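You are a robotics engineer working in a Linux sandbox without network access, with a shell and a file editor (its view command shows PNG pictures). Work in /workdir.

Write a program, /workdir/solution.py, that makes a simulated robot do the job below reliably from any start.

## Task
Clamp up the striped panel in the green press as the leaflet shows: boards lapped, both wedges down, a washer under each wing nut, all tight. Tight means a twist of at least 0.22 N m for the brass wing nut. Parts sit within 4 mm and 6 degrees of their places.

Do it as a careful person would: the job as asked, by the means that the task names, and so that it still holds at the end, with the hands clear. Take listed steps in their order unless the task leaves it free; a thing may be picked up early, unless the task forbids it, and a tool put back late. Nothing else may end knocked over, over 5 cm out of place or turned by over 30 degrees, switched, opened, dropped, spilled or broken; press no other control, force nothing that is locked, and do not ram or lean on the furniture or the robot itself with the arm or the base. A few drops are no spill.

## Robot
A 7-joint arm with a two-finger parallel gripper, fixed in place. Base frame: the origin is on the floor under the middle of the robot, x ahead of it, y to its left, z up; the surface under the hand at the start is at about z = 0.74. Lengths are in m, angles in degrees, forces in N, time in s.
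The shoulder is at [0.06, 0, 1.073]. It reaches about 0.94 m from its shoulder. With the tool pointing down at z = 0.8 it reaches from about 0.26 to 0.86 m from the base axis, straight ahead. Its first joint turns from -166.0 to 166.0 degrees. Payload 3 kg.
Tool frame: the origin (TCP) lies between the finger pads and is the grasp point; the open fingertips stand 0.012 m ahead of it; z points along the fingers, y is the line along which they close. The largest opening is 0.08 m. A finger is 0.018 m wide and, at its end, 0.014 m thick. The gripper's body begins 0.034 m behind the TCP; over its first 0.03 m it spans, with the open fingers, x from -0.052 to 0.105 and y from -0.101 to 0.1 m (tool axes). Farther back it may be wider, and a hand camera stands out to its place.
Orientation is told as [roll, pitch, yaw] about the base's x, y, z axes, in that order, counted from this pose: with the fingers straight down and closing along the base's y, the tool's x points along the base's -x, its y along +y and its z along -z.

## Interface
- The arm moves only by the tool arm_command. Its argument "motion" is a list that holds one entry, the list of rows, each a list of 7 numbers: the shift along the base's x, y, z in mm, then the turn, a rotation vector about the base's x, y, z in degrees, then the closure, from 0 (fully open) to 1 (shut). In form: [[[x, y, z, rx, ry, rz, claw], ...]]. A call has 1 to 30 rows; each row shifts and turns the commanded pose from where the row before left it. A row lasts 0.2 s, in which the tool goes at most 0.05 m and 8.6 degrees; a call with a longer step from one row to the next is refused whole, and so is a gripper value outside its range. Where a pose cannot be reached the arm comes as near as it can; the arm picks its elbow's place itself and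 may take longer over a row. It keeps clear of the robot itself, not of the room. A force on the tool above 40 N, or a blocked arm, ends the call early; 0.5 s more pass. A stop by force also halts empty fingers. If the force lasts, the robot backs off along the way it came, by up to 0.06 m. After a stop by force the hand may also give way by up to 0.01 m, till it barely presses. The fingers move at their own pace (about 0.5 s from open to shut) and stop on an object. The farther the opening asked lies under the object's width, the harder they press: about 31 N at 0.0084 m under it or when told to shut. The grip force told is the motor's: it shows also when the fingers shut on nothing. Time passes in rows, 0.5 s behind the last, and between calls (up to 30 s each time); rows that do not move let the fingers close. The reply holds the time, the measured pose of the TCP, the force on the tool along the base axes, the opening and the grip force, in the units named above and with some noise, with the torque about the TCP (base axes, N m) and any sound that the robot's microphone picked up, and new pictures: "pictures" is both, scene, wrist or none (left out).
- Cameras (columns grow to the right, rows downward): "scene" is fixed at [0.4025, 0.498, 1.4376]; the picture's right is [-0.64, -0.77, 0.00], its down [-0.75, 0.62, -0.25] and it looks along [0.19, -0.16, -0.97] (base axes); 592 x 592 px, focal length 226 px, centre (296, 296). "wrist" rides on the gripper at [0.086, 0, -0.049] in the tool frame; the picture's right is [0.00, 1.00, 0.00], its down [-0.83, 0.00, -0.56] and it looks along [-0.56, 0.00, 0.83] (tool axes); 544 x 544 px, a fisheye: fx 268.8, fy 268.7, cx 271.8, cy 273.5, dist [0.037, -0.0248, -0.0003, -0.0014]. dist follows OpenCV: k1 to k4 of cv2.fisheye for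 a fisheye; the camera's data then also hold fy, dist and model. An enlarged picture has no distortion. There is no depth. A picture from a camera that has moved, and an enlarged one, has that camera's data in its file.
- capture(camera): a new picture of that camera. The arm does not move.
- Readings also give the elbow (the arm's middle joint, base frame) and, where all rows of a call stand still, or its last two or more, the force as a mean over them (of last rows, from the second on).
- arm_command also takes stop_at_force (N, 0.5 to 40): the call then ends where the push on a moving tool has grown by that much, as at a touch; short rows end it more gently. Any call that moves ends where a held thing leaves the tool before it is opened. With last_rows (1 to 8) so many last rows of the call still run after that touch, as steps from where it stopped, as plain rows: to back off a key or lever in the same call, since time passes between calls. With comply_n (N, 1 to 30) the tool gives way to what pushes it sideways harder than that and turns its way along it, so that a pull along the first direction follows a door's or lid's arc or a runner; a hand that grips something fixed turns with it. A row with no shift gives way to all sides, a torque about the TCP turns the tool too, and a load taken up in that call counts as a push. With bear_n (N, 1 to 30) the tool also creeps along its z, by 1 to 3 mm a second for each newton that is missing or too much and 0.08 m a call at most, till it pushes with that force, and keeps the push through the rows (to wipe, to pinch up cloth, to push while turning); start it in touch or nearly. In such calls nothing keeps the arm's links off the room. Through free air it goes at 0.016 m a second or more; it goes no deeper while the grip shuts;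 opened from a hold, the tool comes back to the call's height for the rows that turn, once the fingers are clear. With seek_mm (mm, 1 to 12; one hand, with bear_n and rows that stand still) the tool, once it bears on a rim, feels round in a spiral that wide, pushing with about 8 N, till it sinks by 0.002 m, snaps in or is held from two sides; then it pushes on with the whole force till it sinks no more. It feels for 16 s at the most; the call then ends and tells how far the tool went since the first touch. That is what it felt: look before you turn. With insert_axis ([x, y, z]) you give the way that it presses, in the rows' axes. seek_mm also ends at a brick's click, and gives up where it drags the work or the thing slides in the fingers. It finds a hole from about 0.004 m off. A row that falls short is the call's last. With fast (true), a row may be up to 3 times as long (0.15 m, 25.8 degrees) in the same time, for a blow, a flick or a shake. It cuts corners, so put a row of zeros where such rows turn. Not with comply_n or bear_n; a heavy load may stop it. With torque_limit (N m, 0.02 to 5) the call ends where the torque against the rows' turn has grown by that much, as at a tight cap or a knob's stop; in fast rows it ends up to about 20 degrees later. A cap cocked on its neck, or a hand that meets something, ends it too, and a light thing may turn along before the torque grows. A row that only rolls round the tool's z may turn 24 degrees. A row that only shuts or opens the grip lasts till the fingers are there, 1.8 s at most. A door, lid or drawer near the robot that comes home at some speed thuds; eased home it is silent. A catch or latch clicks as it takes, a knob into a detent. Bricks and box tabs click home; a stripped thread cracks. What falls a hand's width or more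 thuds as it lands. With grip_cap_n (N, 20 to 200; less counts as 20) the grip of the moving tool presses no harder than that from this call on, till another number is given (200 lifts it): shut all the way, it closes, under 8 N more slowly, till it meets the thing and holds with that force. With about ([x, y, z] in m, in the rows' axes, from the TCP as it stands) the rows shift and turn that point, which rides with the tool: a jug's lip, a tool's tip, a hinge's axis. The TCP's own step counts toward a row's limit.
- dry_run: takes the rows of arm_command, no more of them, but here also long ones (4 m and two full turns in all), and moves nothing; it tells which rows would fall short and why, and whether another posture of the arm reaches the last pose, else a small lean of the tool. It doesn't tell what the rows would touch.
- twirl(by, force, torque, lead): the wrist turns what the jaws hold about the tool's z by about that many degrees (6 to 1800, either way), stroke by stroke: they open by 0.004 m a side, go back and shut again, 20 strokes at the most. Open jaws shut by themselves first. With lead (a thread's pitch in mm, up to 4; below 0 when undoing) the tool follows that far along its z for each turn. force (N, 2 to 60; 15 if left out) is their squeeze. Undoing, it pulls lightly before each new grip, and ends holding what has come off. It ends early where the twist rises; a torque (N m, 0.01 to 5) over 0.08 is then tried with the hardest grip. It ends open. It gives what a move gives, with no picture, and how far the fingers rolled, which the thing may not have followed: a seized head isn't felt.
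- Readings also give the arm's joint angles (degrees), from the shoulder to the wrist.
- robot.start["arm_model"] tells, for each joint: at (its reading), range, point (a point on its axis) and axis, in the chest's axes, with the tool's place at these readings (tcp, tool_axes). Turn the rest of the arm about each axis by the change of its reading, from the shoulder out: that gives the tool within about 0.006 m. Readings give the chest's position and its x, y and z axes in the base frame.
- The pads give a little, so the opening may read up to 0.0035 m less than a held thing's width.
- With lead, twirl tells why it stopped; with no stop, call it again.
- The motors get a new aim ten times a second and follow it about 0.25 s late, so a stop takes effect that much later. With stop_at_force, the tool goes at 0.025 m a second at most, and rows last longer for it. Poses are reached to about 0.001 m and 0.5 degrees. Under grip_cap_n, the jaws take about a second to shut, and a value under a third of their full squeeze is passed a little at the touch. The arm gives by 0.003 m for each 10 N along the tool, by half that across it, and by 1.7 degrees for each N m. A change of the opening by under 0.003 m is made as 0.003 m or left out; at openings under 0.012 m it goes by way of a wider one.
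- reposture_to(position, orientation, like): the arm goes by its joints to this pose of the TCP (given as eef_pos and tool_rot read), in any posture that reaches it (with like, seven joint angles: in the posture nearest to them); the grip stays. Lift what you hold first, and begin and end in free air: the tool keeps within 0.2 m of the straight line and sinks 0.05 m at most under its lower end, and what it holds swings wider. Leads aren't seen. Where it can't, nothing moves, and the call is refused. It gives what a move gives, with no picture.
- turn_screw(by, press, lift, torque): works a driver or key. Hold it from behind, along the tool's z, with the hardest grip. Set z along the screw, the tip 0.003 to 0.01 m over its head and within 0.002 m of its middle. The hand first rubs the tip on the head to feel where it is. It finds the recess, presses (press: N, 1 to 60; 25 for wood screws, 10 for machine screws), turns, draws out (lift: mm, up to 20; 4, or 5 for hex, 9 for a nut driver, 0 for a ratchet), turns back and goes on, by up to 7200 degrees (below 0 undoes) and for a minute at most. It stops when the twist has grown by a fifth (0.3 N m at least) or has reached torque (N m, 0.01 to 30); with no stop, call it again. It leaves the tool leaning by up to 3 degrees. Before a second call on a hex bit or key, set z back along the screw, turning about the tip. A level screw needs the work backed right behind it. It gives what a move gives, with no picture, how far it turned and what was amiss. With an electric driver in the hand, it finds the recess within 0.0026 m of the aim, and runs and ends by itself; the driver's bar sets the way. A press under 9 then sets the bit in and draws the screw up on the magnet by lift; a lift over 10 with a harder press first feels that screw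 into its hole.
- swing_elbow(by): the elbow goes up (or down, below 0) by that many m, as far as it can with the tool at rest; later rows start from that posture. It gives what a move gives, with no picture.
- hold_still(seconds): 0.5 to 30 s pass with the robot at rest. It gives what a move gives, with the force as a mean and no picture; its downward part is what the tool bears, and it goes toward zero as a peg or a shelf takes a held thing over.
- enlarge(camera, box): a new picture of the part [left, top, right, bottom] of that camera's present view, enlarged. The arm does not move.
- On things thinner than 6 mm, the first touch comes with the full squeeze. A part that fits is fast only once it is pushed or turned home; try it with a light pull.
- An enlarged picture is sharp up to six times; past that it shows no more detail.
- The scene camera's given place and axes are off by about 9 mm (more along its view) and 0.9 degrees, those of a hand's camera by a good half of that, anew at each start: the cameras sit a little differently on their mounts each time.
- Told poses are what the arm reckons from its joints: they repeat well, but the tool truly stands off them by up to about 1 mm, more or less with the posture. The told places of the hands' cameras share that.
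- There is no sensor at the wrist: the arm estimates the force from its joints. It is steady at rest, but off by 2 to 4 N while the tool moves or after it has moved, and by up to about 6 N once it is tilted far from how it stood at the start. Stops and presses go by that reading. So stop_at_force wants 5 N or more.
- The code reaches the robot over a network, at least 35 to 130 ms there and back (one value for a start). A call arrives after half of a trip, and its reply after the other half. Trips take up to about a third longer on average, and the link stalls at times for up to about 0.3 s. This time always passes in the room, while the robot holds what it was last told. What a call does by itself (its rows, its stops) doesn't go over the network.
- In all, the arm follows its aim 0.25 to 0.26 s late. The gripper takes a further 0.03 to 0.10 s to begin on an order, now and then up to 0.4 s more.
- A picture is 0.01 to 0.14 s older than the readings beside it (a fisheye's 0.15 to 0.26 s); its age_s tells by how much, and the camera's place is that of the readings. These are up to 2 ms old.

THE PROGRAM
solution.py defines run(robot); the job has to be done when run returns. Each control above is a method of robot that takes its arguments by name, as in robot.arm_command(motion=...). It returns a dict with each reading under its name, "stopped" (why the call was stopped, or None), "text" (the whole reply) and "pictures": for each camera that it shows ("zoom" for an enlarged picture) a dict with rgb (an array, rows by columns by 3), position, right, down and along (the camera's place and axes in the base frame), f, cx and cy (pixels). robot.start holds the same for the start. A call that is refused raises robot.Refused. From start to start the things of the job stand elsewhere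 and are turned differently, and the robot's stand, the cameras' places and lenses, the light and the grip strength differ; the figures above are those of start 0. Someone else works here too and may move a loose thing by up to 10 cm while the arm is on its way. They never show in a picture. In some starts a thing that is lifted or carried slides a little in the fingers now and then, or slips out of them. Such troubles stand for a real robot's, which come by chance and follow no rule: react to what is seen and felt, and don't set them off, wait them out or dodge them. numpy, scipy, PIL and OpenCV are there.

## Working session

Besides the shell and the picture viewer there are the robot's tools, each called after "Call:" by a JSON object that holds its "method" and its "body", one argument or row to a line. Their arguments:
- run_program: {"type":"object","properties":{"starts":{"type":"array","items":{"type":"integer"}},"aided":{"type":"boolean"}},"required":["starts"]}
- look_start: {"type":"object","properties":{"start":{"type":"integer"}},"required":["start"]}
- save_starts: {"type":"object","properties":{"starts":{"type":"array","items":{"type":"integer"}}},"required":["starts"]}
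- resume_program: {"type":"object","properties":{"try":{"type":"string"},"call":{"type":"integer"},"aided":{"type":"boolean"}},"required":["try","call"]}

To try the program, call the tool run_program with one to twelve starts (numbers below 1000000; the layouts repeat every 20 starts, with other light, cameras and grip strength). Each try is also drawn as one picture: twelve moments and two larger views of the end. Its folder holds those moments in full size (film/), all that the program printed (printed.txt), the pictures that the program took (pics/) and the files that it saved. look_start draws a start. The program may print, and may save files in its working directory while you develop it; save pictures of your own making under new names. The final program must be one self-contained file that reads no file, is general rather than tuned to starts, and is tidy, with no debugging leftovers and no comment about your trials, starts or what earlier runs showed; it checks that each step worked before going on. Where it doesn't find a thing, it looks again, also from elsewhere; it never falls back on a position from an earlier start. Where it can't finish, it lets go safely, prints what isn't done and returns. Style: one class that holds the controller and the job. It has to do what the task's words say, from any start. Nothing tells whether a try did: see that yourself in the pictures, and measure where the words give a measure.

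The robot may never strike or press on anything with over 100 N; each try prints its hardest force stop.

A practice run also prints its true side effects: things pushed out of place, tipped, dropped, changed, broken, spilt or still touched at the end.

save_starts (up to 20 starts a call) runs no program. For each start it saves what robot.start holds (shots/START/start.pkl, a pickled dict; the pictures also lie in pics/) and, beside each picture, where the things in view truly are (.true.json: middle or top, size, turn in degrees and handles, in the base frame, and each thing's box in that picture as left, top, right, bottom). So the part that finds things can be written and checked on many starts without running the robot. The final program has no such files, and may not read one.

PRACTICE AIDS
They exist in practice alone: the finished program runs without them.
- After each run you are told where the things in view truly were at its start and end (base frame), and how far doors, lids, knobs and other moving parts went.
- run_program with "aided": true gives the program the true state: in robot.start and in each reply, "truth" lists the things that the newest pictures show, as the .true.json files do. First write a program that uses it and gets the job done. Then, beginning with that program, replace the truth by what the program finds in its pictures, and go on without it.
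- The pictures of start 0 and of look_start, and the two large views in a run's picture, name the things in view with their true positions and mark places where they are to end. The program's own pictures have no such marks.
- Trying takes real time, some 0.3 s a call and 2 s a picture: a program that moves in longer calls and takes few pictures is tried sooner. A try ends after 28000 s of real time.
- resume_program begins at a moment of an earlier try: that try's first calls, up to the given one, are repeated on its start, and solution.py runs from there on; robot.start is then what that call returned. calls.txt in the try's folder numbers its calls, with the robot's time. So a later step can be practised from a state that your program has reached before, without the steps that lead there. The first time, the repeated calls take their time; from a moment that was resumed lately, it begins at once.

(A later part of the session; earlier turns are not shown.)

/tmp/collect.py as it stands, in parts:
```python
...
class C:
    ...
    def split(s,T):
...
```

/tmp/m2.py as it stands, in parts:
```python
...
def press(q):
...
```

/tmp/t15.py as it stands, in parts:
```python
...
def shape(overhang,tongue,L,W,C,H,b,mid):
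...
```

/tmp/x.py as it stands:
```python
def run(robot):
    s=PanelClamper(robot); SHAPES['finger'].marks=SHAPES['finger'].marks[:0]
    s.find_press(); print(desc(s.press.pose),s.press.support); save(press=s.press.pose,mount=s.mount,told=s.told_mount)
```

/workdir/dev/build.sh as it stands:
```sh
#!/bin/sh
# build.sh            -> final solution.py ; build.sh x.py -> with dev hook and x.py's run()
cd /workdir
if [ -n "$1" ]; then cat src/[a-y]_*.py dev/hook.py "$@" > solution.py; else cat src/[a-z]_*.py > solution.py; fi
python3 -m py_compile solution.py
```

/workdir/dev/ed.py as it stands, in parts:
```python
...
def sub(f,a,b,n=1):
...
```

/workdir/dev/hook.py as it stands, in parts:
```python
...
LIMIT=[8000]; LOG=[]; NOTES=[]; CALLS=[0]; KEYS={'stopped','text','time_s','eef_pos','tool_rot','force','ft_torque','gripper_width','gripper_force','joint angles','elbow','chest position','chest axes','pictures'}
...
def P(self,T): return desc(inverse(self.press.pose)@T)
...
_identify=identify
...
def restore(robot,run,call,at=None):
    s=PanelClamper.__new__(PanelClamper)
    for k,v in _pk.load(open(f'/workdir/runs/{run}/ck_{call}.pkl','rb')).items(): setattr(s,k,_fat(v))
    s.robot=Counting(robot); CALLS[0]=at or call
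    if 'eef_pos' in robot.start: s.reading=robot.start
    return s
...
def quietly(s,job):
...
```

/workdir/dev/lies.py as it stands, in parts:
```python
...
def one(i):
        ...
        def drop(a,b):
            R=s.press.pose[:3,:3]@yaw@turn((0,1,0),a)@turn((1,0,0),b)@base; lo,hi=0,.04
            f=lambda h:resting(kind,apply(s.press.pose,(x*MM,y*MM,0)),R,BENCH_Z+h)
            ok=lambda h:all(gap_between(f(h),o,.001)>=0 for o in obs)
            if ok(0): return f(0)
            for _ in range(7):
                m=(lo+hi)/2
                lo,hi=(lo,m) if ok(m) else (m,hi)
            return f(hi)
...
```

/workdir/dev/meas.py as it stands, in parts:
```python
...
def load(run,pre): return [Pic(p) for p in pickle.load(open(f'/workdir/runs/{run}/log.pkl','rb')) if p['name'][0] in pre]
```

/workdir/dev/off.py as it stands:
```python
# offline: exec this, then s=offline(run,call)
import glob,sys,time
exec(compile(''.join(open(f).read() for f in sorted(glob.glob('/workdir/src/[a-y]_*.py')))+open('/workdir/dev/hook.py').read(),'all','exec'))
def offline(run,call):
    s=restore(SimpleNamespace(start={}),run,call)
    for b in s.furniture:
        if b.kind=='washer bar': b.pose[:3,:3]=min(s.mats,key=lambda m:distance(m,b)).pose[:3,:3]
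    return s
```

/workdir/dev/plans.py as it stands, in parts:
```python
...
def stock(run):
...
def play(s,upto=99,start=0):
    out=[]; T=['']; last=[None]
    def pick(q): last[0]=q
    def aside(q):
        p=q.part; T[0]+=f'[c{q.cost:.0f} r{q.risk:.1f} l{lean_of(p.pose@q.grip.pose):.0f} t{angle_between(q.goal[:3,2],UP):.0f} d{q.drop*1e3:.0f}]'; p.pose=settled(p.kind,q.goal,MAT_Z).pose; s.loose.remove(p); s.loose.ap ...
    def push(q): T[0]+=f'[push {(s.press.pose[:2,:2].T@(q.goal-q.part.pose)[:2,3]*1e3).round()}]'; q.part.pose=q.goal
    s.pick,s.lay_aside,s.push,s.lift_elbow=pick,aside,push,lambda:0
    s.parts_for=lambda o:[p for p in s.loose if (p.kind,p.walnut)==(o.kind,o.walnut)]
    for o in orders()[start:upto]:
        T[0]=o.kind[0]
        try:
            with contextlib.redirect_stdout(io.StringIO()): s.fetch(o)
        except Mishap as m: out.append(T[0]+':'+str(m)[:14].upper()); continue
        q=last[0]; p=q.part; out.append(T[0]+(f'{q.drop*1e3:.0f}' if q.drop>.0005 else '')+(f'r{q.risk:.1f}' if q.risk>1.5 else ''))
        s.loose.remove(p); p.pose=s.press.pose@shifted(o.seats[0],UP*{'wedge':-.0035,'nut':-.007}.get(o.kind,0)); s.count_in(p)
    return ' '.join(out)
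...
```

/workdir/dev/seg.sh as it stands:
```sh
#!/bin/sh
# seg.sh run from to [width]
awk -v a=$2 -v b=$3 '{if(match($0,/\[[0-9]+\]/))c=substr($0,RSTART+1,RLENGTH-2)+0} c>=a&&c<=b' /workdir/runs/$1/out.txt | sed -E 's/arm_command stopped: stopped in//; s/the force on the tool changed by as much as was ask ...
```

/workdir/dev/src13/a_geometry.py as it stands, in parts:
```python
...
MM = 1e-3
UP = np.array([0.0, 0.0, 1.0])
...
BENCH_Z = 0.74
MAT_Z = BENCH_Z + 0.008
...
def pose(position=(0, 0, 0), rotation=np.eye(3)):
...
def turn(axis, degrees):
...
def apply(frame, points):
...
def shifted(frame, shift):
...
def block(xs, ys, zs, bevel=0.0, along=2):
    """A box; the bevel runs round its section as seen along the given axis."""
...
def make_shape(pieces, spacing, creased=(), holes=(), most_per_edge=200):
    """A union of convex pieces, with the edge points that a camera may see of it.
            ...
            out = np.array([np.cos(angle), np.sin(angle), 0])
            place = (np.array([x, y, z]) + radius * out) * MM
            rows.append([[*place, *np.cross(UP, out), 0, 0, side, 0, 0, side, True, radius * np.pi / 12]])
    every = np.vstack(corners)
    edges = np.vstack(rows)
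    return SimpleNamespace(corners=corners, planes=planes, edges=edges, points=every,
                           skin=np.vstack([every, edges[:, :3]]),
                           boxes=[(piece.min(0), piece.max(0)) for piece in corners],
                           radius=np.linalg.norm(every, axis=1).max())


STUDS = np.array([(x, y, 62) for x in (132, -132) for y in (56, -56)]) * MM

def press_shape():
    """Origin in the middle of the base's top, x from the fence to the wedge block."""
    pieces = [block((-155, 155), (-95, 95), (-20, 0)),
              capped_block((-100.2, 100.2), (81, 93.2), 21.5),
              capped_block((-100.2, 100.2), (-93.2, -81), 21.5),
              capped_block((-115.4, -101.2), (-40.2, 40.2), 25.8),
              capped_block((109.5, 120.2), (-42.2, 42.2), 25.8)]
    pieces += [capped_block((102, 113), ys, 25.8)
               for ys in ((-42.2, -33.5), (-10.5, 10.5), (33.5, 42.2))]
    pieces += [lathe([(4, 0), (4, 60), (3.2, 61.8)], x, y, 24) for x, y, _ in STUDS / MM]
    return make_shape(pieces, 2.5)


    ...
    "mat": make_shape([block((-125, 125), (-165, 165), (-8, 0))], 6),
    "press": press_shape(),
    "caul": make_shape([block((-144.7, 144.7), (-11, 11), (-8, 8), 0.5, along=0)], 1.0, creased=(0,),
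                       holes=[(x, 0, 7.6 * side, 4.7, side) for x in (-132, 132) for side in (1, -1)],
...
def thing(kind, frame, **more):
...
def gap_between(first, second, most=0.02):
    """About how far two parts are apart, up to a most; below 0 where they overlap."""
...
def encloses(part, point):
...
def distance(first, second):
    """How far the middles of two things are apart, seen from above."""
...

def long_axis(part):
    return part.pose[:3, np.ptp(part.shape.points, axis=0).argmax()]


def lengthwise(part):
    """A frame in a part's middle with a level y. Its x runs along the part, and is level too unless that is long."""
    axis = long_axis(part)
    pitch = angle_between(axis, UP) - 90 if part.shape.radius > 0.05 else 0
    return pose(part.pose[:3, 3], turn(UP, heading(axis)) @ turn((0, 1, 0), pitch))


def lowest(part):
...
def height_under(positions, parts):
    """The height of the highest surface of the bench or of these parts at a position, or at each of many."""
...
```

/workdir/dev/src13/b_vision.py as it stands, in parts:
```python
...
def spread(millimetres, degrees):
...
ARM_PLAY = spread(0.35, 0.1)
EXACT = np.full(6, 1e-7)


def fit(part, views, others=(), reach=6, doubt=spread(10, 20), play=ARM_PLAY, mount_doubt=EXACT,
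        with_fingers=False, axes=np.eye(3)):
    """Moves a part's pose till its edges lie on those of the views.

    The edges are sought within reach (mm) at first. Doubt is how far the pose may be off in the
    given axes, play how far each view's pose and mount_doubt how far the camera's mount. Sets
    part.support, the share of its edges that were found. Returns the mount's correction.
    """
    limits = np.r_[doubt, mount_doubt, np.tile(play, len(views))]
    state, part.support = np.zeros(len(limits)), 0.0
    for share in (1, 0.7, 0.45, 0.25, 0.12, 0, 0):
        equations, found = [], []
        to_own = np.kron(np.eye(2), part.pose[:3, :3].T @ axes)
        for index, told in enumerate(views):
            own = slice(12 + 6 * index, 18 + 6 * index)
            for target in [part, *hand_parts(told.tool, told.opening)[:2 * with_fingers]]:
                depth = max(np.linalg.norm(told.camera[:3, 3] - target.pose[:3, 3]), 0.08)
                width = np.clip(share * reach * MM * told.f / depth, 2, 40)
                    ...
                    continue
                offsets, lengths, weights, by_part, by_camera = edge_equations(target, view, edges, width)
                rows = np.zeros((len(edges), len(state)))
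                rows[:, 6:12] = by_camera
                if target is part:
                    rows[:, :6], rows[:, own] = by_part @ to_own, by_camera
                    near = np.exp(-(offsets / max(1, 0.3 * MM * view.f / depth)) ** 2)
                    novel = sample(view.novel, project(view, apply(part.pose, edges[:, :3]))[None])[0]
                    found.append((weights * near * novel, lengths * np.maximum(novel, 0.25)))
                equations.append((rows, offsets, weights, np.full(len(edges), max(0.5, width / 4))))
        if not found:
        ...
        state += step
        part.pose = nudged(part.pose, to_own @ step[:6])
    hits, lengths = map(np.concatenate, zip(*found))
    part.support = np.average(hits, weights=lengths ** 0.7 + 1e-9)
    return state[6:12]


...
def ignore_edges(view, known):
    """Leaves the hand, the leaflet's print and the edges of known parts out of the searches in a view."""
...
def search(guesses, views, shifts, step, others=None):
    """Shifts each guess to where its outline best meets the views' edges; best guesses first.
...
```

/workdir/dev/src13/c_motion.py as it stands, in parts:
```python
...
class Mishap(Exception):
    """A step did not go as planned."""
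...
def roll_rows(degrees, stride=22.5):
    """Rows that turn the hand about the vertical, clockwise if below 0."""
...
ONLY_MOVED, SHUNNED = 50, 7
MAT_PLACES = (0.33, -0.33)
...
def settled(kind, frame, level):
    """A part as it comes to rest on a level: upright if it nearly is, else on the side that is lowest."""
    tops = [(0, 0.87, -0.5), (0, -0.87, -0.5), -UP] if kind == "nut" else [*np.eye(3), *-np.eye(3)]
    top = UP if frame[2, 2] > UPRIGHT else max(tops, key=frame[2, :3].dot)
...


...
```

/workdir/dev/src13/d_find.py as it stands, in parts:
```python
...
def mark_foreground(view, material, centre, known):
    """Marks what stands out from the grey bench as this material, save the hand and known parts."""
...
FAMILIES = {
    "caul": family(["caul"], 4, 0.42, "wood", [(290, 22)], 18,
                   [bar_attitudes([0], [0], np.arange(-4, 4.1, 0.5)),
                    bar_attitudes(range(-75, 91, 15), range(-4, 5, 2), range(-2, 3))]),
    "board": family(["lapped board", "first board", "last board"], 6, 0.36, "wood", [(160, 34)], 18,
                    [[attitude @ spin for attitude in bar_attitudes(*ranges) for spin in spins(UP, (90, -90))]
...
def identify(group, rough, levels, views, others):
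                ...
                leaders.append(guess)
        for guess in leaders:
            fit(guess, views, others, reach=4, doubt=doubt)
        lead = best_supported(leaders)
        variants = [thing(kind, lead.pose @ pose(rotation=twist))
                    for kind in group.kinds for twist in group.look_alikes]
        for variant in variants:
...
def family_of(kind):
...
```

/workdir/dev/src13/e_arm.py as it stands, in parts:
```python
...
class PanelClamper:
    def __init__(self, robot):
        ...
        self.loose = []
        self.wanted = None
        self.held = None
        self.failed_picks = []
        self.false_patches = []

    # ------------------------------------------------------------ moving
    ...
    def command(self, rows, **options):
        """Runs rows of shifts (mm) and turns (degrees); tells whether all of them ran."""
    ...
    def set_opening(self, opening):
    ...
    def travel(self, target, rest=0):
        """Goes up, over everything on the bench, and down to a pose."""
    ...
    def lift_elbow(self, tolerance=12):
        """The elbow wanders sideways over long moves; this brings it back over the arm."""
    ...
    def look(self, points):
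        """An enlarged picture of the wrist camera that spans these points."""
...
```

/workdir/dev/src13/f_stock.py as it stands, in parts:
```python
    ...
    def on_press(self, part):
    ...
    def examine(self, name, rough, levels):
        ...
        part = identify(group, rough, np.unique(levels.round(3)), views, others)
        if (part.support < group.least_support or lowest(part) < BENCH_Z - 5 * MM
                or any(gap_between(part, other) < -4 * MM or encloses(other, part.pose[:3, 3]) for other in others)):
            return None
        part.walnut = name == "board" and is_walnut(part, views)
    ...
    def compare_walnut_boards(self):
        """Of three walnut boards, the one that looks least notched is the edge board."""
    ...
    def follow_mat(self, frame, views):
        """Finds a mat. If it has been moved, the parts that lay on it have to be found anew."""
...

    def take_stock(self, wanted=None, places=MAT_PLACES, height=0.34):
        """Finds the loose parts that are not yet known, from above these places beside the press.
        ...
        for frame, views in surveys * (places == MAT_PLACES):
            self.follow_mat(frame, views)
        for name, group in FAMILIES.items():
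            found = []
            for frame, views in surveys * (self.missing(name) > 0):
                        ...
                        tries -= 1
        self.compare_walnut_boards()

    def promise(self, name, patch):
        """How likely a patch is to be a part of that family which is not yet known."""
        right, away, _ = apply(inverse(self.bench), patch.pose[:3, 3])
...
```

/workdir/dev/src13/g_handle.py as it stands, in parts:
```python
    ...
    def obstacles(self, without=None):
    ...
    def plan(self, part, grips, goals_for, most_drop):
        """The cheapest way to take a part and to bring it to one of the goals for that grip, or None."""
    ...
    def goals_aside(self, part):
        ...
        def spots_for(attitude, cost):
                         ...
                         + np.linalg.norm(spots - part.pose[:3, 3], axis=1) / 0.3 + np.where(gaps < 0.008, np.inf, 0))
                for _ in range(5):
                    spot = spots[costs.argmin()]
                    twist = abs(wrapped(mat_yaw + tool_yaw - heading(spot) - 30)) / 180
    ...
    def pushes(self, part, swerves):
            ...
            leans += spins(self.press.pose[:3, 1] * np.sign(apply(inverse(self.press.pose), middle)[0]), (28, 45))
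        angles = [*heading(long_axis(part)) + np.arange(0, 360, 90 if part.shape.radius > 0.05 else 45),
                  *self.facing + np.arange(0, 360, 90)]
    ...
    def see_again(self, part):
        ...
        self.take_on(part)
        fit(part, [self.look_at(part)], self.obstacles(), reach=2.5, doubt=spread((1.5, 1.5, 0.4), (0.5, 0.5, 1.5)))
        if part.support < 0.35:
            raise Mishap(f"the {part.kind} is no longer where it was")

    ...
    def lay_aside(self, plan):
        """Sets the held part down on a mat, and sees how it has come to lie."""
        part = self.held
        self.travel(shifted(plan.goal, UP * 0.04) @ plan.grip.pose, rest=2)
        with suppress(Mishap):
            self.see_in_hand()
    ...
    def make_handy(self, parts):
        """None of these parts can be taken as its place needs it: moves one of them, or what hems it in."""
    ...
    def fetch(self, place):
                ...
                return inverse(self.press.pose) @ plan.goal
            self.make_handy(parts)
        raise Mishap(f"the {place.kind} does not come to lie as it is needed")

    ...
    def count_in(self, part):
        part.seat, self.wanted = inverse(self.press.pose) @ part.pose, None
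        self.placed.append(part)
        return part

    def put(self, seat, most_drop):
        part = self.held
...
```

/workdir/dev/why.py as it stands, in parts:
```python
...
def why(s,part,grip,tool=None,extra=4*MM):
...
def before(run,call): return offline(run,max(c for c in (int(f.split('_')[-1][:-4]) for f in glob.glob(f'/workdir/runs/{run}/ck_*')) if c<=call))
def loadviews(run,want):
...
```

View /tmp/a.png

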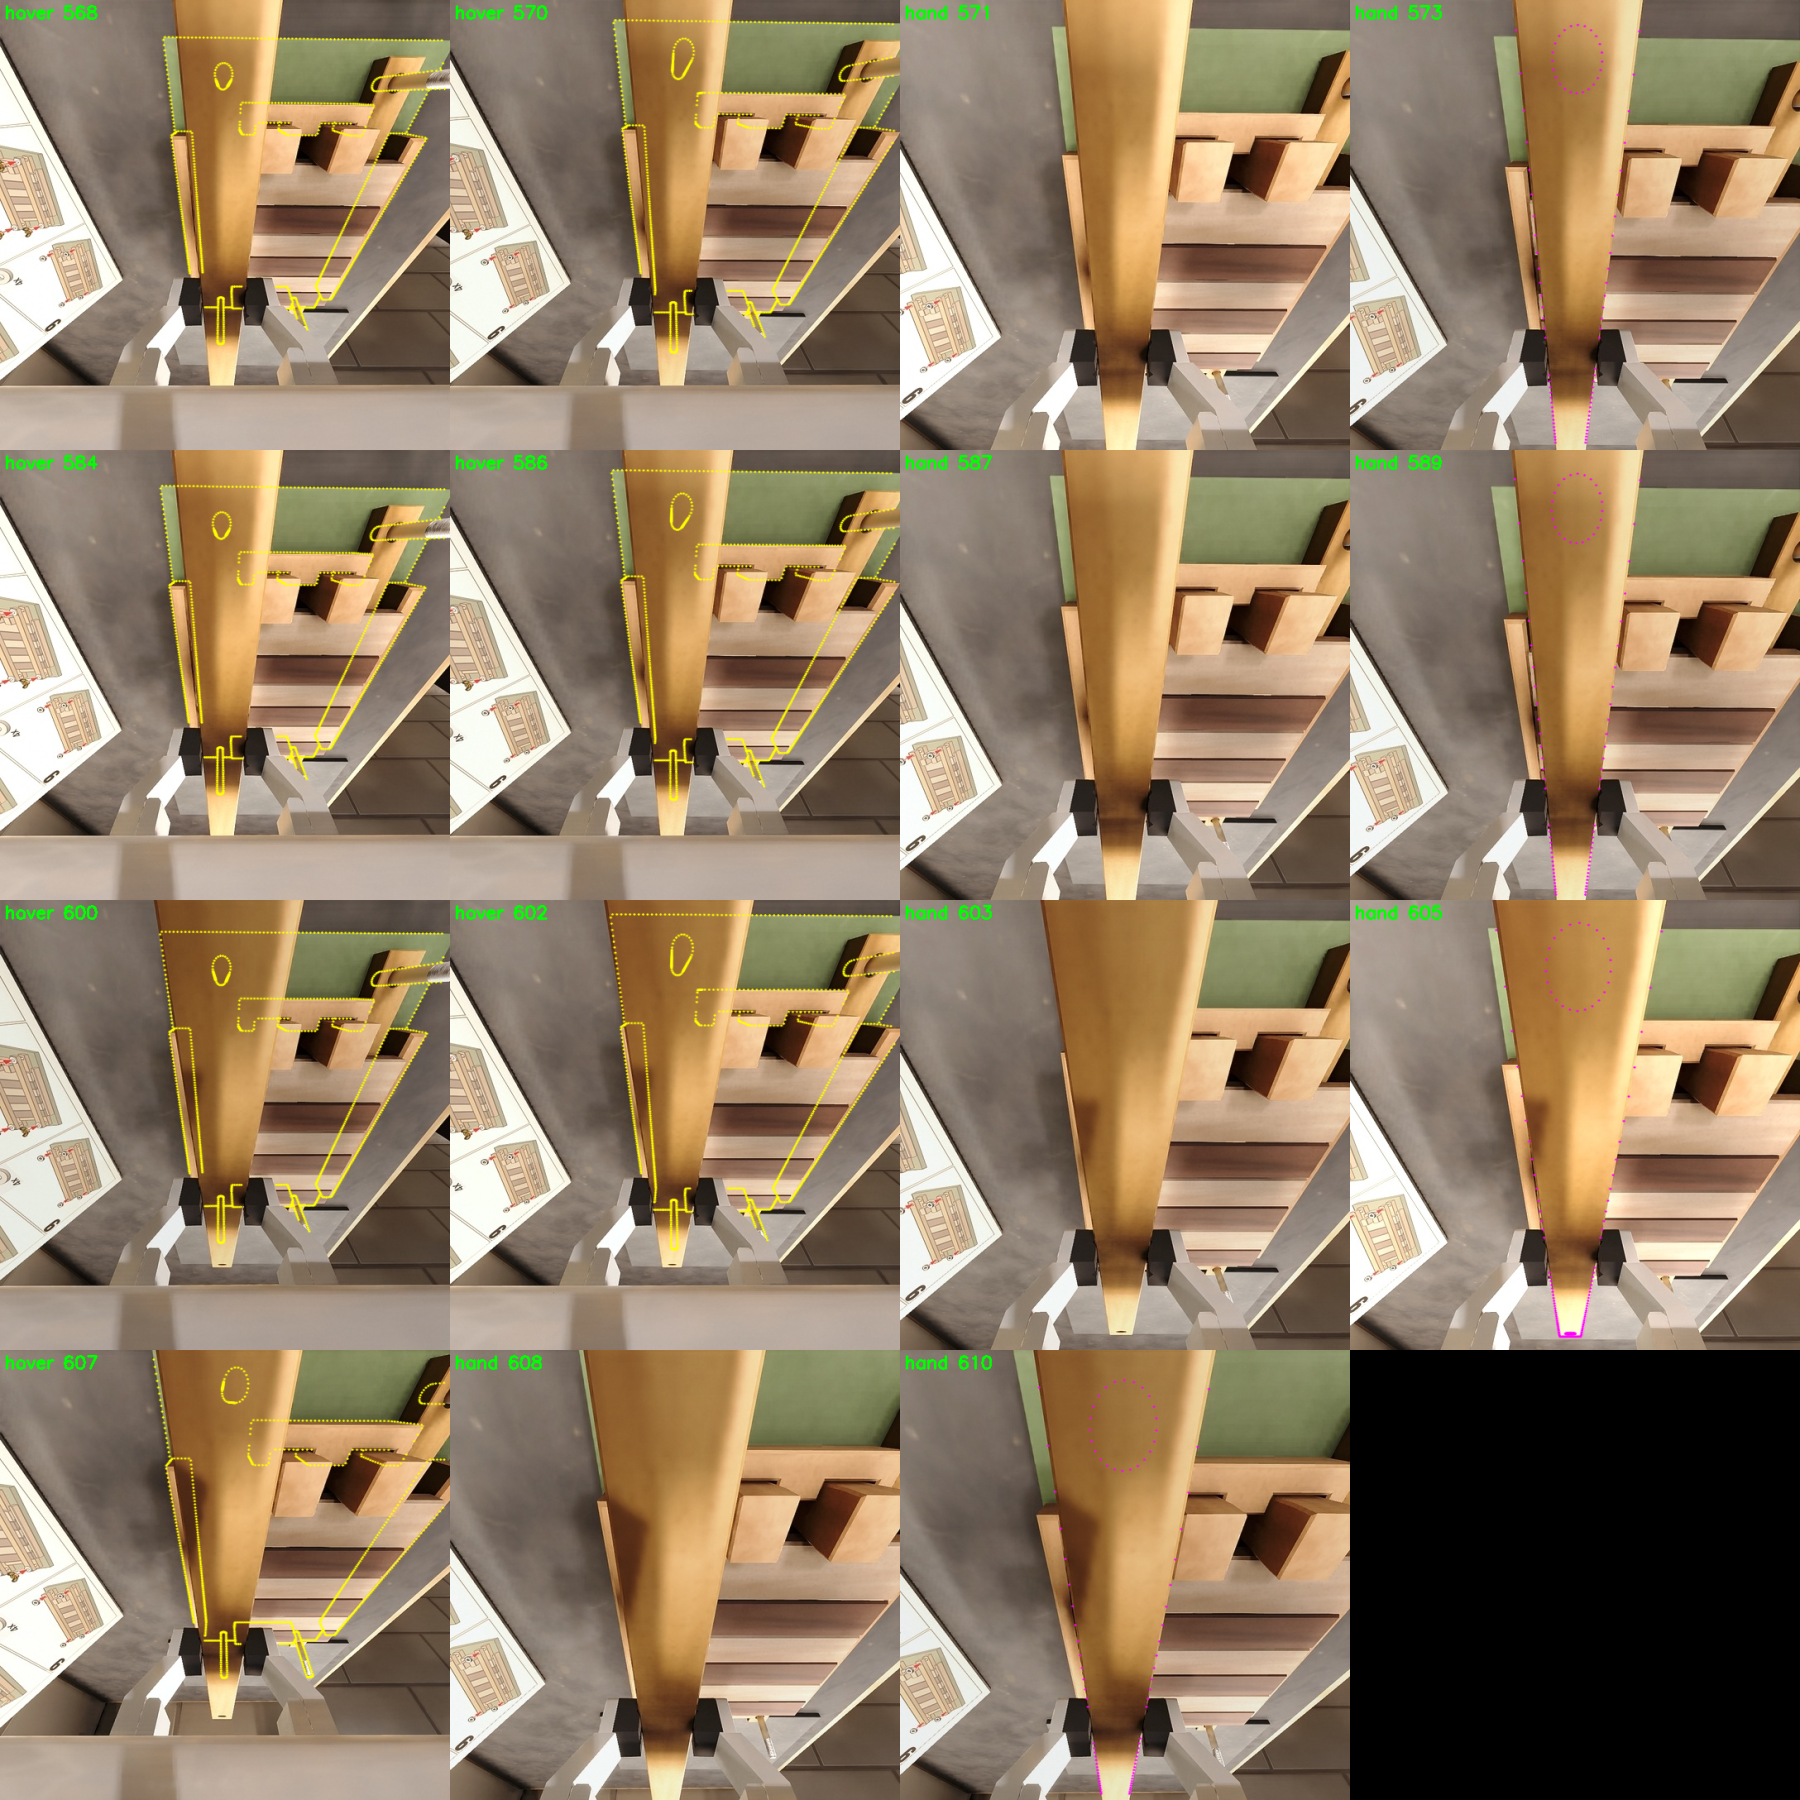

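```bash
cd /workdir && sh dev/seg.sh 050_start174 160 182 175 | grep -v "press moved"; sh dev/seg.sh 050_start174 520 545 175 | grep -v "press moved"; grep -E "^\[[0-9]+\] caul" runs/050_start174/out.txt | cut -c1-100; python3 dev/show.py 050_start174 4 '#170' '#182' '#248' '#260' '#545' '#557' '#679' '#691'
```

```text
[161] wedge20 wedge [-239.55 -152.36 14.63] [-0.1 0.1 93.5] sup 0.95 
[167] wedge21 wedge [-223.91 -103.45 14.86] [0.2 0. -148.2] sup 0.96 
== call 167 t=278 cpu=39 real=372 stock {}
 plan caul [296.31 -6.52 -3.38] [0.2 0.1 90. ] grip [-42. 0. 12.] [180. 0. 180.] slack 5.0 drop 15.5 risk 0.0 cost 3.9 to [-0. 56. 8.3] [0. 0. 180.]
 [170] again [-0.11 1.63 0.14] rot 0.2 sup 0.65
 [182] in hand [0.44 -0.05 0.29] [0.01 -0.45 -0.22] sup [0.71 0.71 0.58 0.58 0.59 0.55] open 21.3 
 [520] in hand [0.35 -0.08 1. ] [-0.04 -0.07 -0. ] sup [0.77 0.77 0.8 0.77 0.8 0.77] open 25.2 
 [528] insert [97.12 -22.06 52.99] [179.8 0. -90. ] [0.6 -1.9 10.3] Tz 0.17 open 25.2
== call 530 t=798 cpu=68 real=1207 wedge
 wedge None [97.4 -22. 26.69] [-0. 0. -0.]
== call 534 t=806 cpu=68 real=1233 wedge
 wedge None [97.4 22. 26.9] [0. 0. 180.]
== call 538 t=814 cpu=68 real=1253 wedge
 wedge None [97.4 -22. 26.69] [-0. 0. -0.]
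== call 542 t=822 cpu=68 real=1276 wedge
 plan caul [200.03 -6.66 -3.43] [0.3 0.1 90. ] none
 plan caul [294.14 -17.44 -3.9 ] [0.1 0.2 90.1] grip [-42. 0. 12.] [180. 0. 180.] slack 5.0 drop 0.0 risk 0.0 cost 0.8 to [-0. 56. 38.3] [0. 0. 180.]
 [545] again [-0.53 -0.15 0.17] rot 0.3 sup 0.65
[35] caul0 caul  [296.31  -6.52  -3.38] [ 0.2  0.1 90. ] sup 0.89  cpu 0.8 
[41] caul1 caul  [344.21  -6.51  -3.39] [ 0.1  0.1 90. ] sup 0.89  cpu 0.7 
[47] caul2 caul  [248.28  -6.56  -3.47] [ 0.1  0.1 90. ] sup 0.89  cpu 0.9 
[53] caul3 caul  [200.1   -6.41  -3.43] [ 0.3  0.1 90. ] sup 0.89  cpu 1.1 
[240] caul22 caul  [294.29 -15.79  -3.9 ] [ 0.1  0.2 90.2] sup 0.59  cpu 1.6 
[671] caul24 caul  [353.63 -12.72  -3.31] [ 0.2  0.  89.9] sup 0.64  cpu 1.9 
[723] caul25 caul  [353.44  -5.25  -3.4 ] [ 0.   0.1 90.1] sup 0.88  cpu 0.8 
```

View /tmp/a.png

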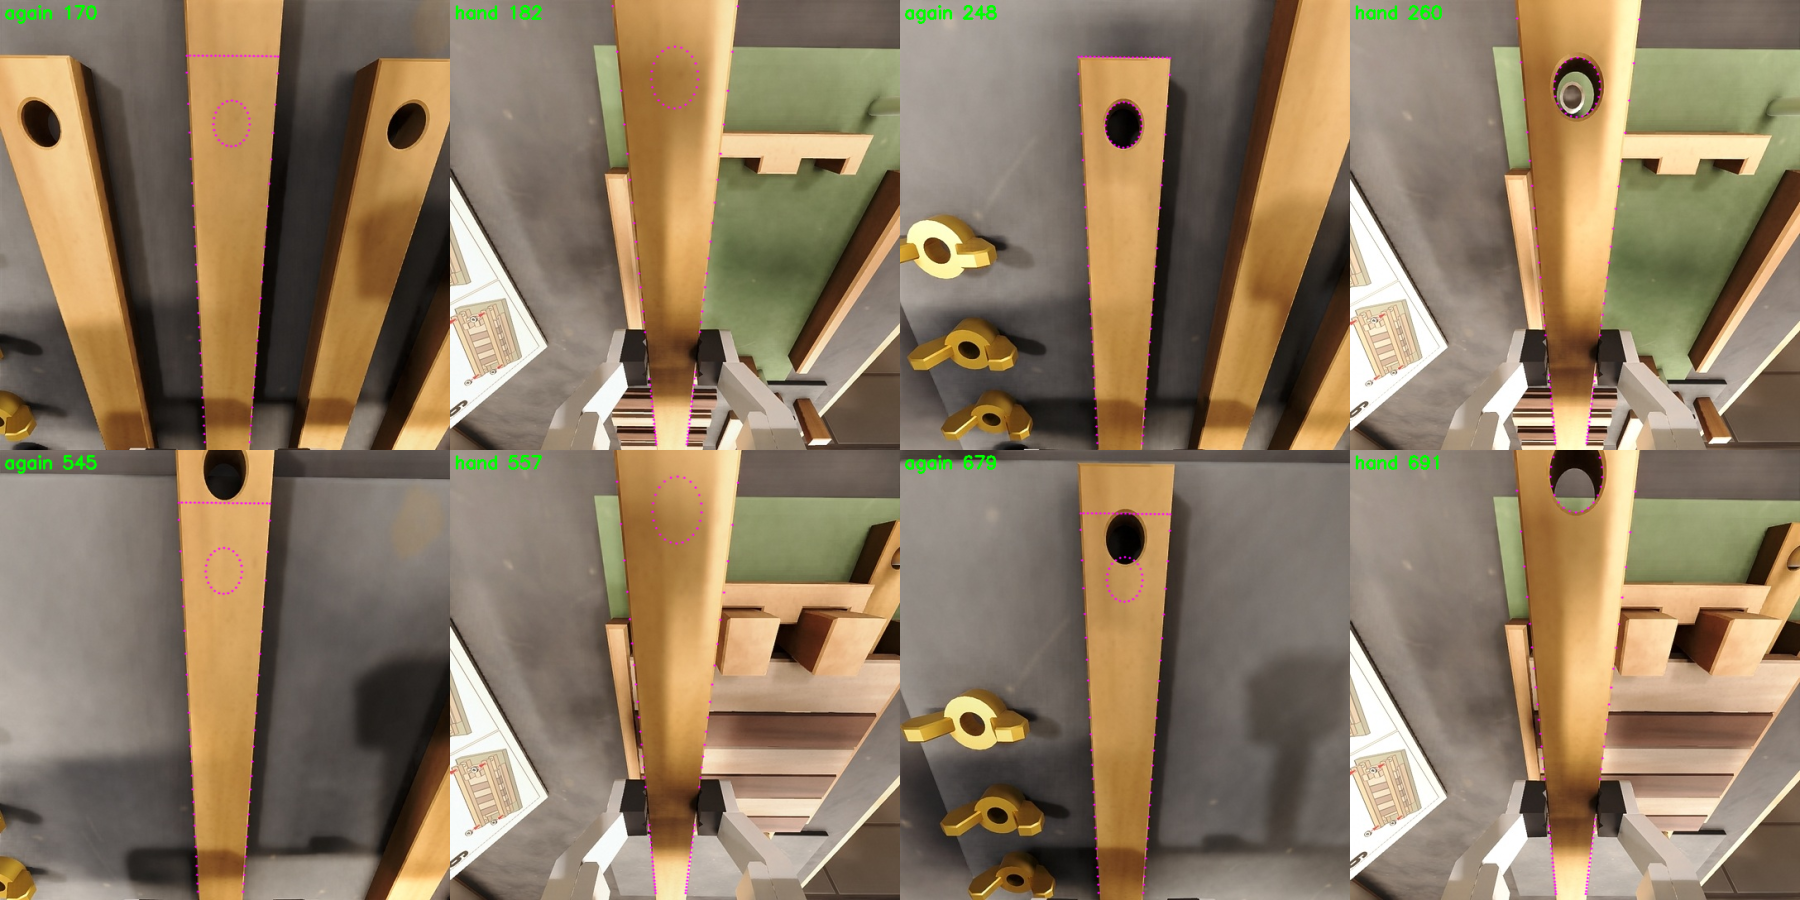

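```bash
cd /workdir && cat > /tmp/e1.py <<'E'
exec(open('/workdir/dev/ed.py').read())
sub('a','''                           radius=np.linalg.norm(every, axis=1).max())''','''                           radius=np.linalg.norm(every, axis=1).max(), longest=np.ptp(every, axis=0).argmax())''')
sub('a','return part.pose[:3, np.ptp(part.shape.points, axis=0).argmax()]','return part.pose[:3, part.shape.longest]')
sub('b','''    part.support, the share of its edges that were found. Returns the mount's correction.
''','''    part.support, the share of its edges that were found, and part.end_support, that share of the
    edges across it. Returns the mount's correction.
''')
sub('b','state, part.support = np.zeros(len(limits)), 0.0','state, part.support, part.end_support = np.zeros(len(limits)), 0.0, 0.0')
sub('b','''found.append((weights * near * novel, lengths * np.maximum(novel, 0.25)))''','''across = np.abs(edges[:, 3 + part.shape.longest]) < 0.7
                    found.append((weights * near * novel, (lengths * np.maximum(novel, 0.25)) ** 0.7, across))''')
sub('b','''    hits, lengths = map(np.concatenate, zip(*found))
    part.support = np.average(hits, weights=lengths ** 0.7 + 1e-9)
''','''    hits, shares, across = map(np.concatenate, zip(*found))
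    part.support, part.end_support = (np.average(hits, weights=shares * chosen + 1e-9) for chosen in (1, across))
''')
E
python3 /tmp/e1.py; cat > dev/again.py <<'E'
import sys; A=sys.argv[1:]; sys.argv=sys.argv[:1]
exec(open('/workdir/dev/why.py').read())
import os
from multiprocessing import Pool
def one(r):
    out=[]; D=_pk.load(open(f'/workdir/runs/{r}/log.pkl','rb'))
    for v in loadviews(r,lambda v:v.tag=='again' and v.parts):
        p=v.parts[0]; s=before(r,v.call); others=[o for o in s.obstacles() if o.kind!=p.kind or distance(o,p)>.015] if s.press else []
        others=[o for o in others if o.kind in('press','mat','washer bar') or gap_between(o,p)>-.002]
        row=[]
        for d in (0,8,-8,25,-25):
            q=thing(p.kind,shifted(p.pose,long_axis(p)*d*MM)); fit(q,[v],others,reach=2.5,doubt=spread((1.5,1.5,.4),(.5,.5,1.5))); row+=[q.support,q.end_support]
        out.append((r,v.call,family_of(p.kind),row))
    return out
with Pool(2) as pool: R=sum(pool.map(one,[os.path.basename(r) for g in A for r in sorted(glob.glob(f'/workdir/runs/{g}_*'))]),[])
for f in FAMILIES:
    X=np.array([x[3] for x in R if x[2]==f]); print(f,len(X),'sup',np.percentile(X[:,0],[0,2,10,50]),'end',np.percentile(X[:,1],[0,2,10,50]),'| wrong sup',np.percentile(X[:,2::2],[50,90,100]),'end',np.percentile(X[:,3::2],[50,90,98,100]))
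for x in sorted(R,key=lambda x:x[3][1])[:22]: print(x[0],x[1],x[2],np.array(x[3][:2]))
E
time python3 dev/again.py 043 050
```

```text
caul 114 sup [0.37 0.61 0.67 0.79] end [0.01 0.12 0.67 0.87] | wrong sup [0.59 0.73 0.97] end [0.11 0.49 0.84 0.96]
board 185 sup [0.39 0.41 0.49 0.68] end [0.3  0.42 0.49 0.7 ] | wrong sup [0.52 0.65 0.86] end [0.03 0.68 0.85 0.88]
washer 104 sup [0.67 0.73 0.75 0.83] end [0.69 0.7  0.74 0.83] | wrong sup [0.06 0.09 0.12] end [0.1  0.14 0.19 0.24]
nut 183 sup [0.65 0.68 0.73 0.8 ] end [0.61 0.64 0.69 0.77] | wrong sup [0.12 0.23 0.53] end [0.14 0.26 0.37 0.54]
wedge 60 sup [0.71 0.77 0.85 0.92] end [0.58 0.62 0.81 0.91] | wrong sup [0.32 0.43 0.86] end [0.02 0.47 0.51 0.76]
050_start174 170 caul [0.62 0.01]
043_start150 501 caul [0.37 0.01]
050_start174 545 caul [0.61 0.09]
050_start174 679 caul [0.66 0.23]
043_start143 312 board [0.6 0.3]
043_start142 262 board [0.68 0.31]
043_start141 204 board [0.42 0.36]
043_start141 519 caul [0.64 0.4 ]
043_start141 387 board [0.68 0.41]
043_start141 256 board [0.49 0.42]
043_start141 334 board [0.46 0.42]
043_start144 231 board [0.4  0.43]
050_start178 284 board [0.64 0.44]
043_start141 315 board [0.45 0.45]
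043_start150 312 board [0.49 0.45]
043_start144 361 board [0.41 0.46]
043_start150 261 board [0.69 0.46]
043_start145 207 board [0.42 0.46]
043_start144 392 board [0.67 0.47]
043_start144 281 board [0.39 0.47]
050_start173 200 board [0.53 0.48]
050_start170 394 board [0.73 0.48]
real	0m50.107s
user	1m33.985s
sys	0m1.273s
```

```bash
cd /workdir && cat > /tmp/m.sh <<'E'
#!/bin/sh
# m.sh run:call ...
i=0; for a in "$@"; do python3 /workdir/dev/show.py ${a%%:*} 1 "#${a##*:}" >/dev/null; cp /tmp/a.png /tmp/m_$i.png; i=$((i+1)); done
python3 - $i <<'P'
import cv2,sys,numpy as np
n=int(sys.argv[1]); I=[cv2.resize(cv2.imread(f'/tmp/m_{i}.png'),(400,400),interpolation=cv2.INTER_AREA) for i in range(n)]
c=min(n,4) if n!=5 else 5
I+=[0*I[0]]*(-n%c); cv2.imwrite('/tmp/a.png',np.vstack([np.hstack(I[k:k+c]) for k in range(0,len(I),c)]))
P
E
cp /tmp/m.sh dev/m.sh; sh dev/m.sh 043_start143:312 043_start142:262 043_start141:204 043_start141:519 043_start150:501
```

```text
(no output)
```

View /tmp/a.png

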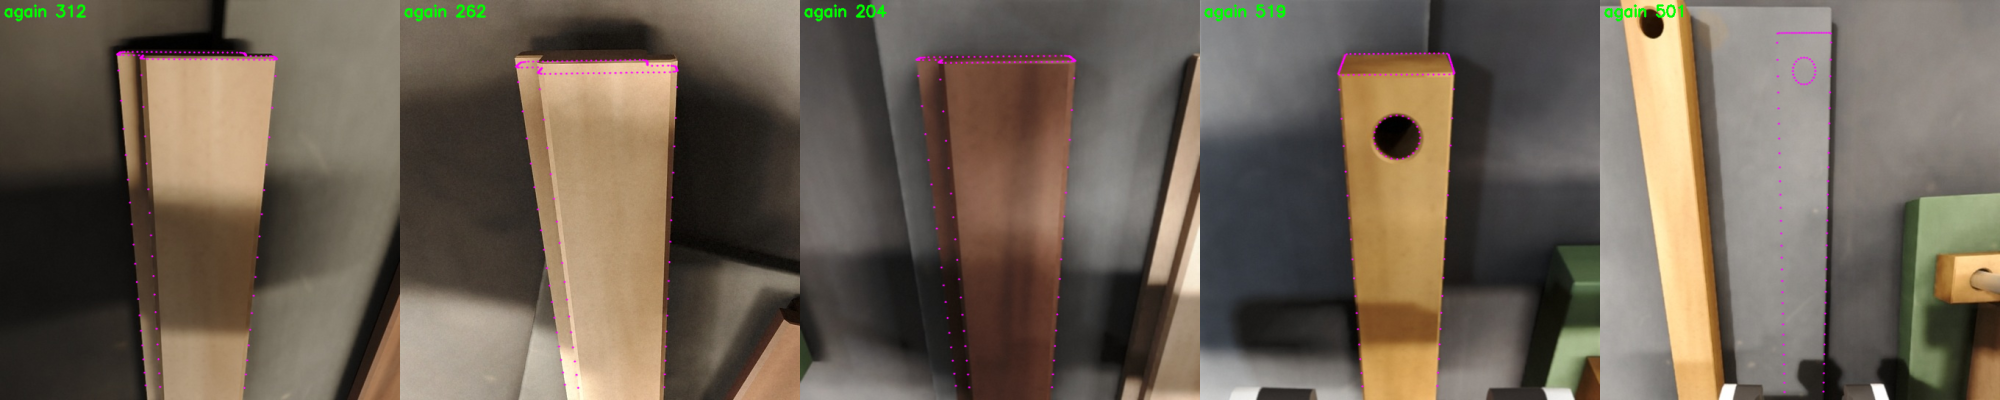

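```bash
cd /workdir && cat > /tmp/e2.py <<'E'
exec(open('/workdir/dev/ed.py').read())
sub('g','''        if part.support < 0.35:
            raise Mishap(f"the {part.kind} is no longer''','''        if part.support < 0.35 or part.end_support < 0.25:
            raise Mishap(f"the {part.kind} is no longer''')
sub('d','''        for guess in leaders:
            fit(guess, views, others, reach=4, doubt=doubt)
''','''        for guess in leaders:
            if is_long(guess):
                search([guess], views, np.outer(np.arange(-60, 61, 2) * MM, long_axis(guess)), 2)
            fit(guess, views, others, reach=4, doubt=doubt)
''')
sub('a','''def long_axis(part):''','''def is_long(part):
    return part.shape.radius > 0.05


def long_axis(part):''')
sub('a','if part.shape.radius > 0.05 else 0','if is_long(part) else 0')
sub('g','90 if part.shape.radius > 0.05 else 45','90 if is_long(part) else 45')
E
python3 /tmp/e2.py; cat > dev/ident2.py <<'E'
import sys; A=sys.argv[1:]; sys.argv=sys.argv[:1]
exec(open('/workdir/dev/why.py').read())
import os
from multiprocessing import Pool
def one(r):
    out=[]; D=_pk.load(open(f'/workdir/runs/{r}/log.pkl','rb')); rej={l.split()[1] for l in open(f'/workdir/runs/{r}/out.txt') if 'REJECTED' in l}
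    N=[n for n in D['notes'] if n['name'] in A[0].split(',')]; V=loadviews(r,lambda v:any(v.tag==n['tag'] for n in N))
    for n in N:
        views=[v for v in V if v.tag==n['tag']][:3]; g=FAMILIES[n['name']]; others=[thing(*o) for o in n['others']]
        fixed=[o for o in others if o.kind=='press' or height_under(o.pose[:3,3],others[:1])>MAT_Z]
        for v in views: mark_foreground(v,g.material,n['rough'][:3,3],others); ignore_edges(v,fixed)
        p=_identify(g,n['rough'],n['levels'],views,others)
        out.append((r,n['tag'],n['name'],p.support,p.end_support,n['support'],np.linalg.norm((p.pose-n['pose'])[:3,3])*1e3,n['tag'] in rej))
    return out
with Pool(2) as pool: R=sum(pool.map(one,[os.path.basename(r) for g in A[1:] for r in sorted(glob.glob(f'/workdir/runs/{g}*'))],1),[])
for f in A[0].split(','):
    X=np.array([x[3:7] for x in R if x[2]==f and not x[7]]); print(f,len(X),'sup',np.percentile(X[:,0],[0,2,10,50]),'end',np.percentile(X[:,1],[0,2,10,50]))
for x in R:
    if (x[6]>2 and (not x[7] or x[3]>.35)) or (not x[7] and x[4]<.4): print(x[0],x[1],np.array(x[3:7]),'REJ'*x[7])
E
time python3 dev/ident2.py caul,board 050 043
```

```text
caul 118 sup [0.54 0.57 0.63 0.77] end [0.57 0.58 0.62 0.72]
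board 209 sup [0.43 0.47 0.54 0.64] end [0.42 0.45 0.54 0.66]
050_start174 caul22 [ 0.85  0.8   0.59 19.46] 
050_start174 caul24 [0.83 0.73 0.64 8.04] 
real	4m41.815s
user	9m0.442s
sys	0m6.356s
```

```bash
cd /workdir && cat > dev/verify.py <<'E'
import sys; A=sys.argv[1:]; sys.argv=sys.argv[:1]
exec(open('/workdir/dev/plans.py').read())
from multiprocessing import Pool
def one(r):
    out=[]; s=stock(r); V=loadviews(r,lambda v:v.tag.startswith('survey') and v.call<40); g=np.random.default_rng(0); t=time.process_time()
    for right,views in zip(MAT_PLACES,(V[:3],V[3:6])):
        fr=thing('mat',s.bench@pose((right,-.03,0)))
        for p in s.loose:
            if distance(p,fr)>.3: continue
            row=[]
            for k in range(4):
                d=[np.zeros(3),long_axis(p)*(1,1,0)*.02*g.choice([-1,1]) if is_long(p) else np.array([.015,0,0]),turn(UP,g.uniform(0,360))[0]*.015,turn(UP,g.uniform(0,360))[0]*.05][k]
                q=thing(p.kind,shifted(p.pose,d)); fit(q,views,[o for o in s.fixed+s.loose if o is not p],reach=3,doubt=spread((1.5,1.5,.4),(.5,.5,1))); row+=[q.support,q.end_support]
            out.append((r,family_of(p.kind),row,distance(p,fr)))
    return out
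with Pool(2) as pool: R=sum(pool.map(one,[os.path.basename(r) for g in A for r in sorted(glob.glob(f'/workdir/runs/{g}_*'))]),[])
for f in FAMILIES:
    X=np.array([x[2] for x in R if x[1]==f]); M=np.minimum(X[:,::2],X[:,1::2]); print(f,len(X),'sup',np.percentile(X[:,0],[0,2,10,50]),'min',np.percentile(M[:,0],[0,2,10,50]),'| lengthwise',np.percentile(M[:,1],[50,90,100]),'other',np.percentile(M[:,2:],[50,90,98,100]))
for x in sorted(R,key=lambda x:min(x[2][:2]))[:10]: print(x[0],x[1],np.array(x[2][:2]),'%.2f'%x[3])
E
time python3 dev/verify.py 050 043
```

```text
caul 96 sup [0.58 0.59 0.65 0.8 ] min [0.58 0.59 0.65 0.76] | lengthwise [0.22 0.45 0.56] other [0.17 0.32 0.73 0.9 ]
board 144 sup [0.47 0.51 0.59 0.72] min [0.43 0.48 0.55 0.67] | lengthwise [0.05 0.12 0.27] other [0.04 0.14 0.22 0.36]
washer 96 sup [0.77 0.8  0.81 0.84] min [0.77 0.79 0.8  0.83] | lengthwise [0.23 0.26 0.33] other [0.17 0.28 0.3  0.33]
nut 96 sup [0.53 0.54 0.59 0.7 ] min [0.51 0.53 0.57 0.69] | lengthwise [0.17 0.28 0.38] other [0.18 0.31 0.33 0.39]
wedge 48 sup [0.69 0.7  0.75 0.87] min [0.59 0.64 0.73 0.86] | lengthwise [0.06 0.18 0.26] other [0.05 0.18 0.24 0.31]
043_start150 board [0.51 0.43] 0.14
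050_start170 board [0.49 0.46] 0.14
043_start144 board [0.47 0.57] 0.15
043_start141 board [0.52 0.48] 0.10
050_start178 board [0.61 0.5 ] 0.10
043_start144 board [0.57 0.5 ] 0.10
050_start167 board [0.59 0.5 ] 0.10
043_start141 board [0.5  0.51] 0.14
050_start176 board [0.6  0.51] 0.10
043_start148 nut [0.53 0.51] 0.14
real	1m23.813s
user	2m44.887s
sys	0m0.322s
```

```bash
cd /workdir && cat > /tmp/e3.py <<'E'
exec(open('/workdir/dev/ed.py').read())
sub('a','def press_shape():','def press_shape(studs):')
sub('a','for x, y, _ in STUDS / MM]\n    return make_shape(pieces, 2.5)','for x, y, _ in studs]\n    return make_shape(pieces, 2.5)')
sub('a','''    "press": press_shape(),
''','''    "press": press_shape(STUDS / MM),
    "press without studs": press_shape([]),
''')
sub('f','''        if (part.support < group.least_support or lowest(part) < BENCH_Z - 5 * MM
                or any(gap_between(part, other) < -4 * MM or encloses(other, part.pose[:3, 3]) for other in others)):
''','''        solids = [thing("press without studs", self.press.pose), *self.placed, *self.loose]
        if (min(part.support, part.end_support + 0.15) < group.least_support or lowest(part) < BENCH_Z - 5 * MM
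                or any(gap_between(part, other) < -4 * MM or encloses(other, part.pose[:3, 3]) for other in solids)):
''')
sub('f','''    def take_stock(self''','''    def forget_moved(self, frame, views):
        """Forgets the loose parts round a frame that the views no longer show in their places."""
        for part in list(self.loose):
            if np.linalg.norm((part.pose - frame)[:3, 3]) < 0.28 and not self.on_press(part):
                seen, others = thing(part.kind, part.pose), [other for other in self.loose if other is not part]
                fit(seen, views, self.fixed + others, reach=3, doubt=STAYED)
                if min(seen.support, seen.end_support) < 0.38:
                    self.loose = others

    def take_stock(self''')
sub('f','''            self.follow_mat(frame, views)
''','''            self.follow_mat(frame, views)
            self.forget_moved(frame, views)
''')
sub('f','''        self.compare_walnut_boards()

    def promise''','''        self.compare_walnut_boards()
        self.stock_is_fresh = True

    def promise''')
sub('b','''EXACT = np.full(6, 1e-7)
''','''STAYED = spread((1.5, 1.5, 0.4), (0.5, 0.5, 1.5))
EXACT = np.full(6, 1e-7)
''')
sub('g','doubt=spread((1.5, 1.5, 0.4), (0.5, 0.5, 1.5)))','doubt=STAYED)')
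sub('e','''        self.wanted = None
''','''        self.stock_is_fresh = False
        self.wanted = None
''')
sub('e','''        self.failed_picks = []
''','''        self.failed_picks = []
        self.spots_tried = []
''')
sub('g','''        self.placed.append(part)
        return part
''','''        self.placed.append(part)
        self.spots_tried, self.stock_is_fresh = [], False
        return part
''')
sub('g','''        for _ in range(5):
            self.lift_elbow()''','''        for _ in range(7):
            self.lift_elbow()''')
sub('g','''            self.make_handy(parts)
''','''            if self.stock_is_fresh:
                self.make_handy(parts)
            else:
                self.take_stock()
''')
sub('g','''        part = self.held
        self.travel(shifted(plan.goal, UP * 0.04)''','''        part = self.held
        self.spots_tried.append(plan.goal[:3, 3])
        self.travel(shifted(plan.goal, UP * 0.04)''')
sub('g','''                for _ in range(5):
                    spot = spots[costs.argmin()]''','''                costs += SHUNNED * sum(np.linalg.norm(spots - tried, axis=1) < 0.05 for tried in self.spots_tried)
                for _ in range(5):
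                    spot = spots[costs.argmin()]''')
sub('c','[(0, 0.87, -0.5), (0, -0.87, -0.5), -UP]','[(0, 0.83, -0.56), (0, -0.83, -0.56), -UP]')
E
python3 /tmp/e3.py
sed -i "s/    s.robot=Counting(robot); CALLS\[0\]=at or call/    for k,v in dict(spots_tried=[],stock_is_fresh=False).items(): setattr(s,k,getattr(s,k,v))\n&/" dev/hook.py
sed -i "s/    s.pick,s.lay_aside,s.push,s.lift_elbow=pick,aside,push,lambda:0/&; s.take_stock=lambda:setattr(s,'stock_is_fresh',True)/; s/        p=q.part; T\[0\]+=f'\[c/        s.spots_tried.append(q.goal[:3,3]); p=q.part; T[0]+=f'[c/" dev/plans.py
ls runs/050_start179/ck_* | tail -8 | tr '\n' ' '; ls runs/050_start179/ | grep ck_1
cat > /tmp/r179.py <<'E'
def run(robot):
    s=restore(robot,'050_start179',max(c for c in (int(f[3:-4]) for f in _os.listdir('/workdir/runs/050_start179') if f.startswith('ck_')) if c<1183),1183); s.claw=1.0
    def tell(t):
        print(t,P(s,s.tool),np.array(s.reading['force']),np.array(s.reading['ft_torque']),'open %.1f'%(s.opening*1e3),s.reading.get('sound',''))
    def pic(t):
        tell(t); s.tag=t; s.look(apply(s.tool,block((-22,22),(-22,22),(-8,30))*MM))
    def job():
        pic('in')
        s.command(roll_rows(-180,22.5),torque_limit=.5); pic('turned'); print(s.reading['text'][:600])
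        s.set_opening(.024); pic('open24')
        s.set_opening(.05); pic('open50')
    LIMIT[0]=4000; quietly(s,job)
E
sh dev/build.sh /tmp/r179.py; (python3 dev/plans.py '050*' > /tmp/plans50.txt 2>&1 &)
```

```text
runs/050_start179/ck_691.pkl runs/050_start179/ck_719.pkl runs/050_start179/ck_745.pkl runs/050_start179/ck_771.pkl runs/050_start179/ck_850.pkl runs/050_start179/ck_902.pkl runs/050_start179/ck_962.pkl runs/050_start179/ck_997.pkl ck_1046.pkl
ck_1089.pkl
ck_1136.pkl
ck_1258.pkl
ck_147.pkl
ck_173.pkl
```

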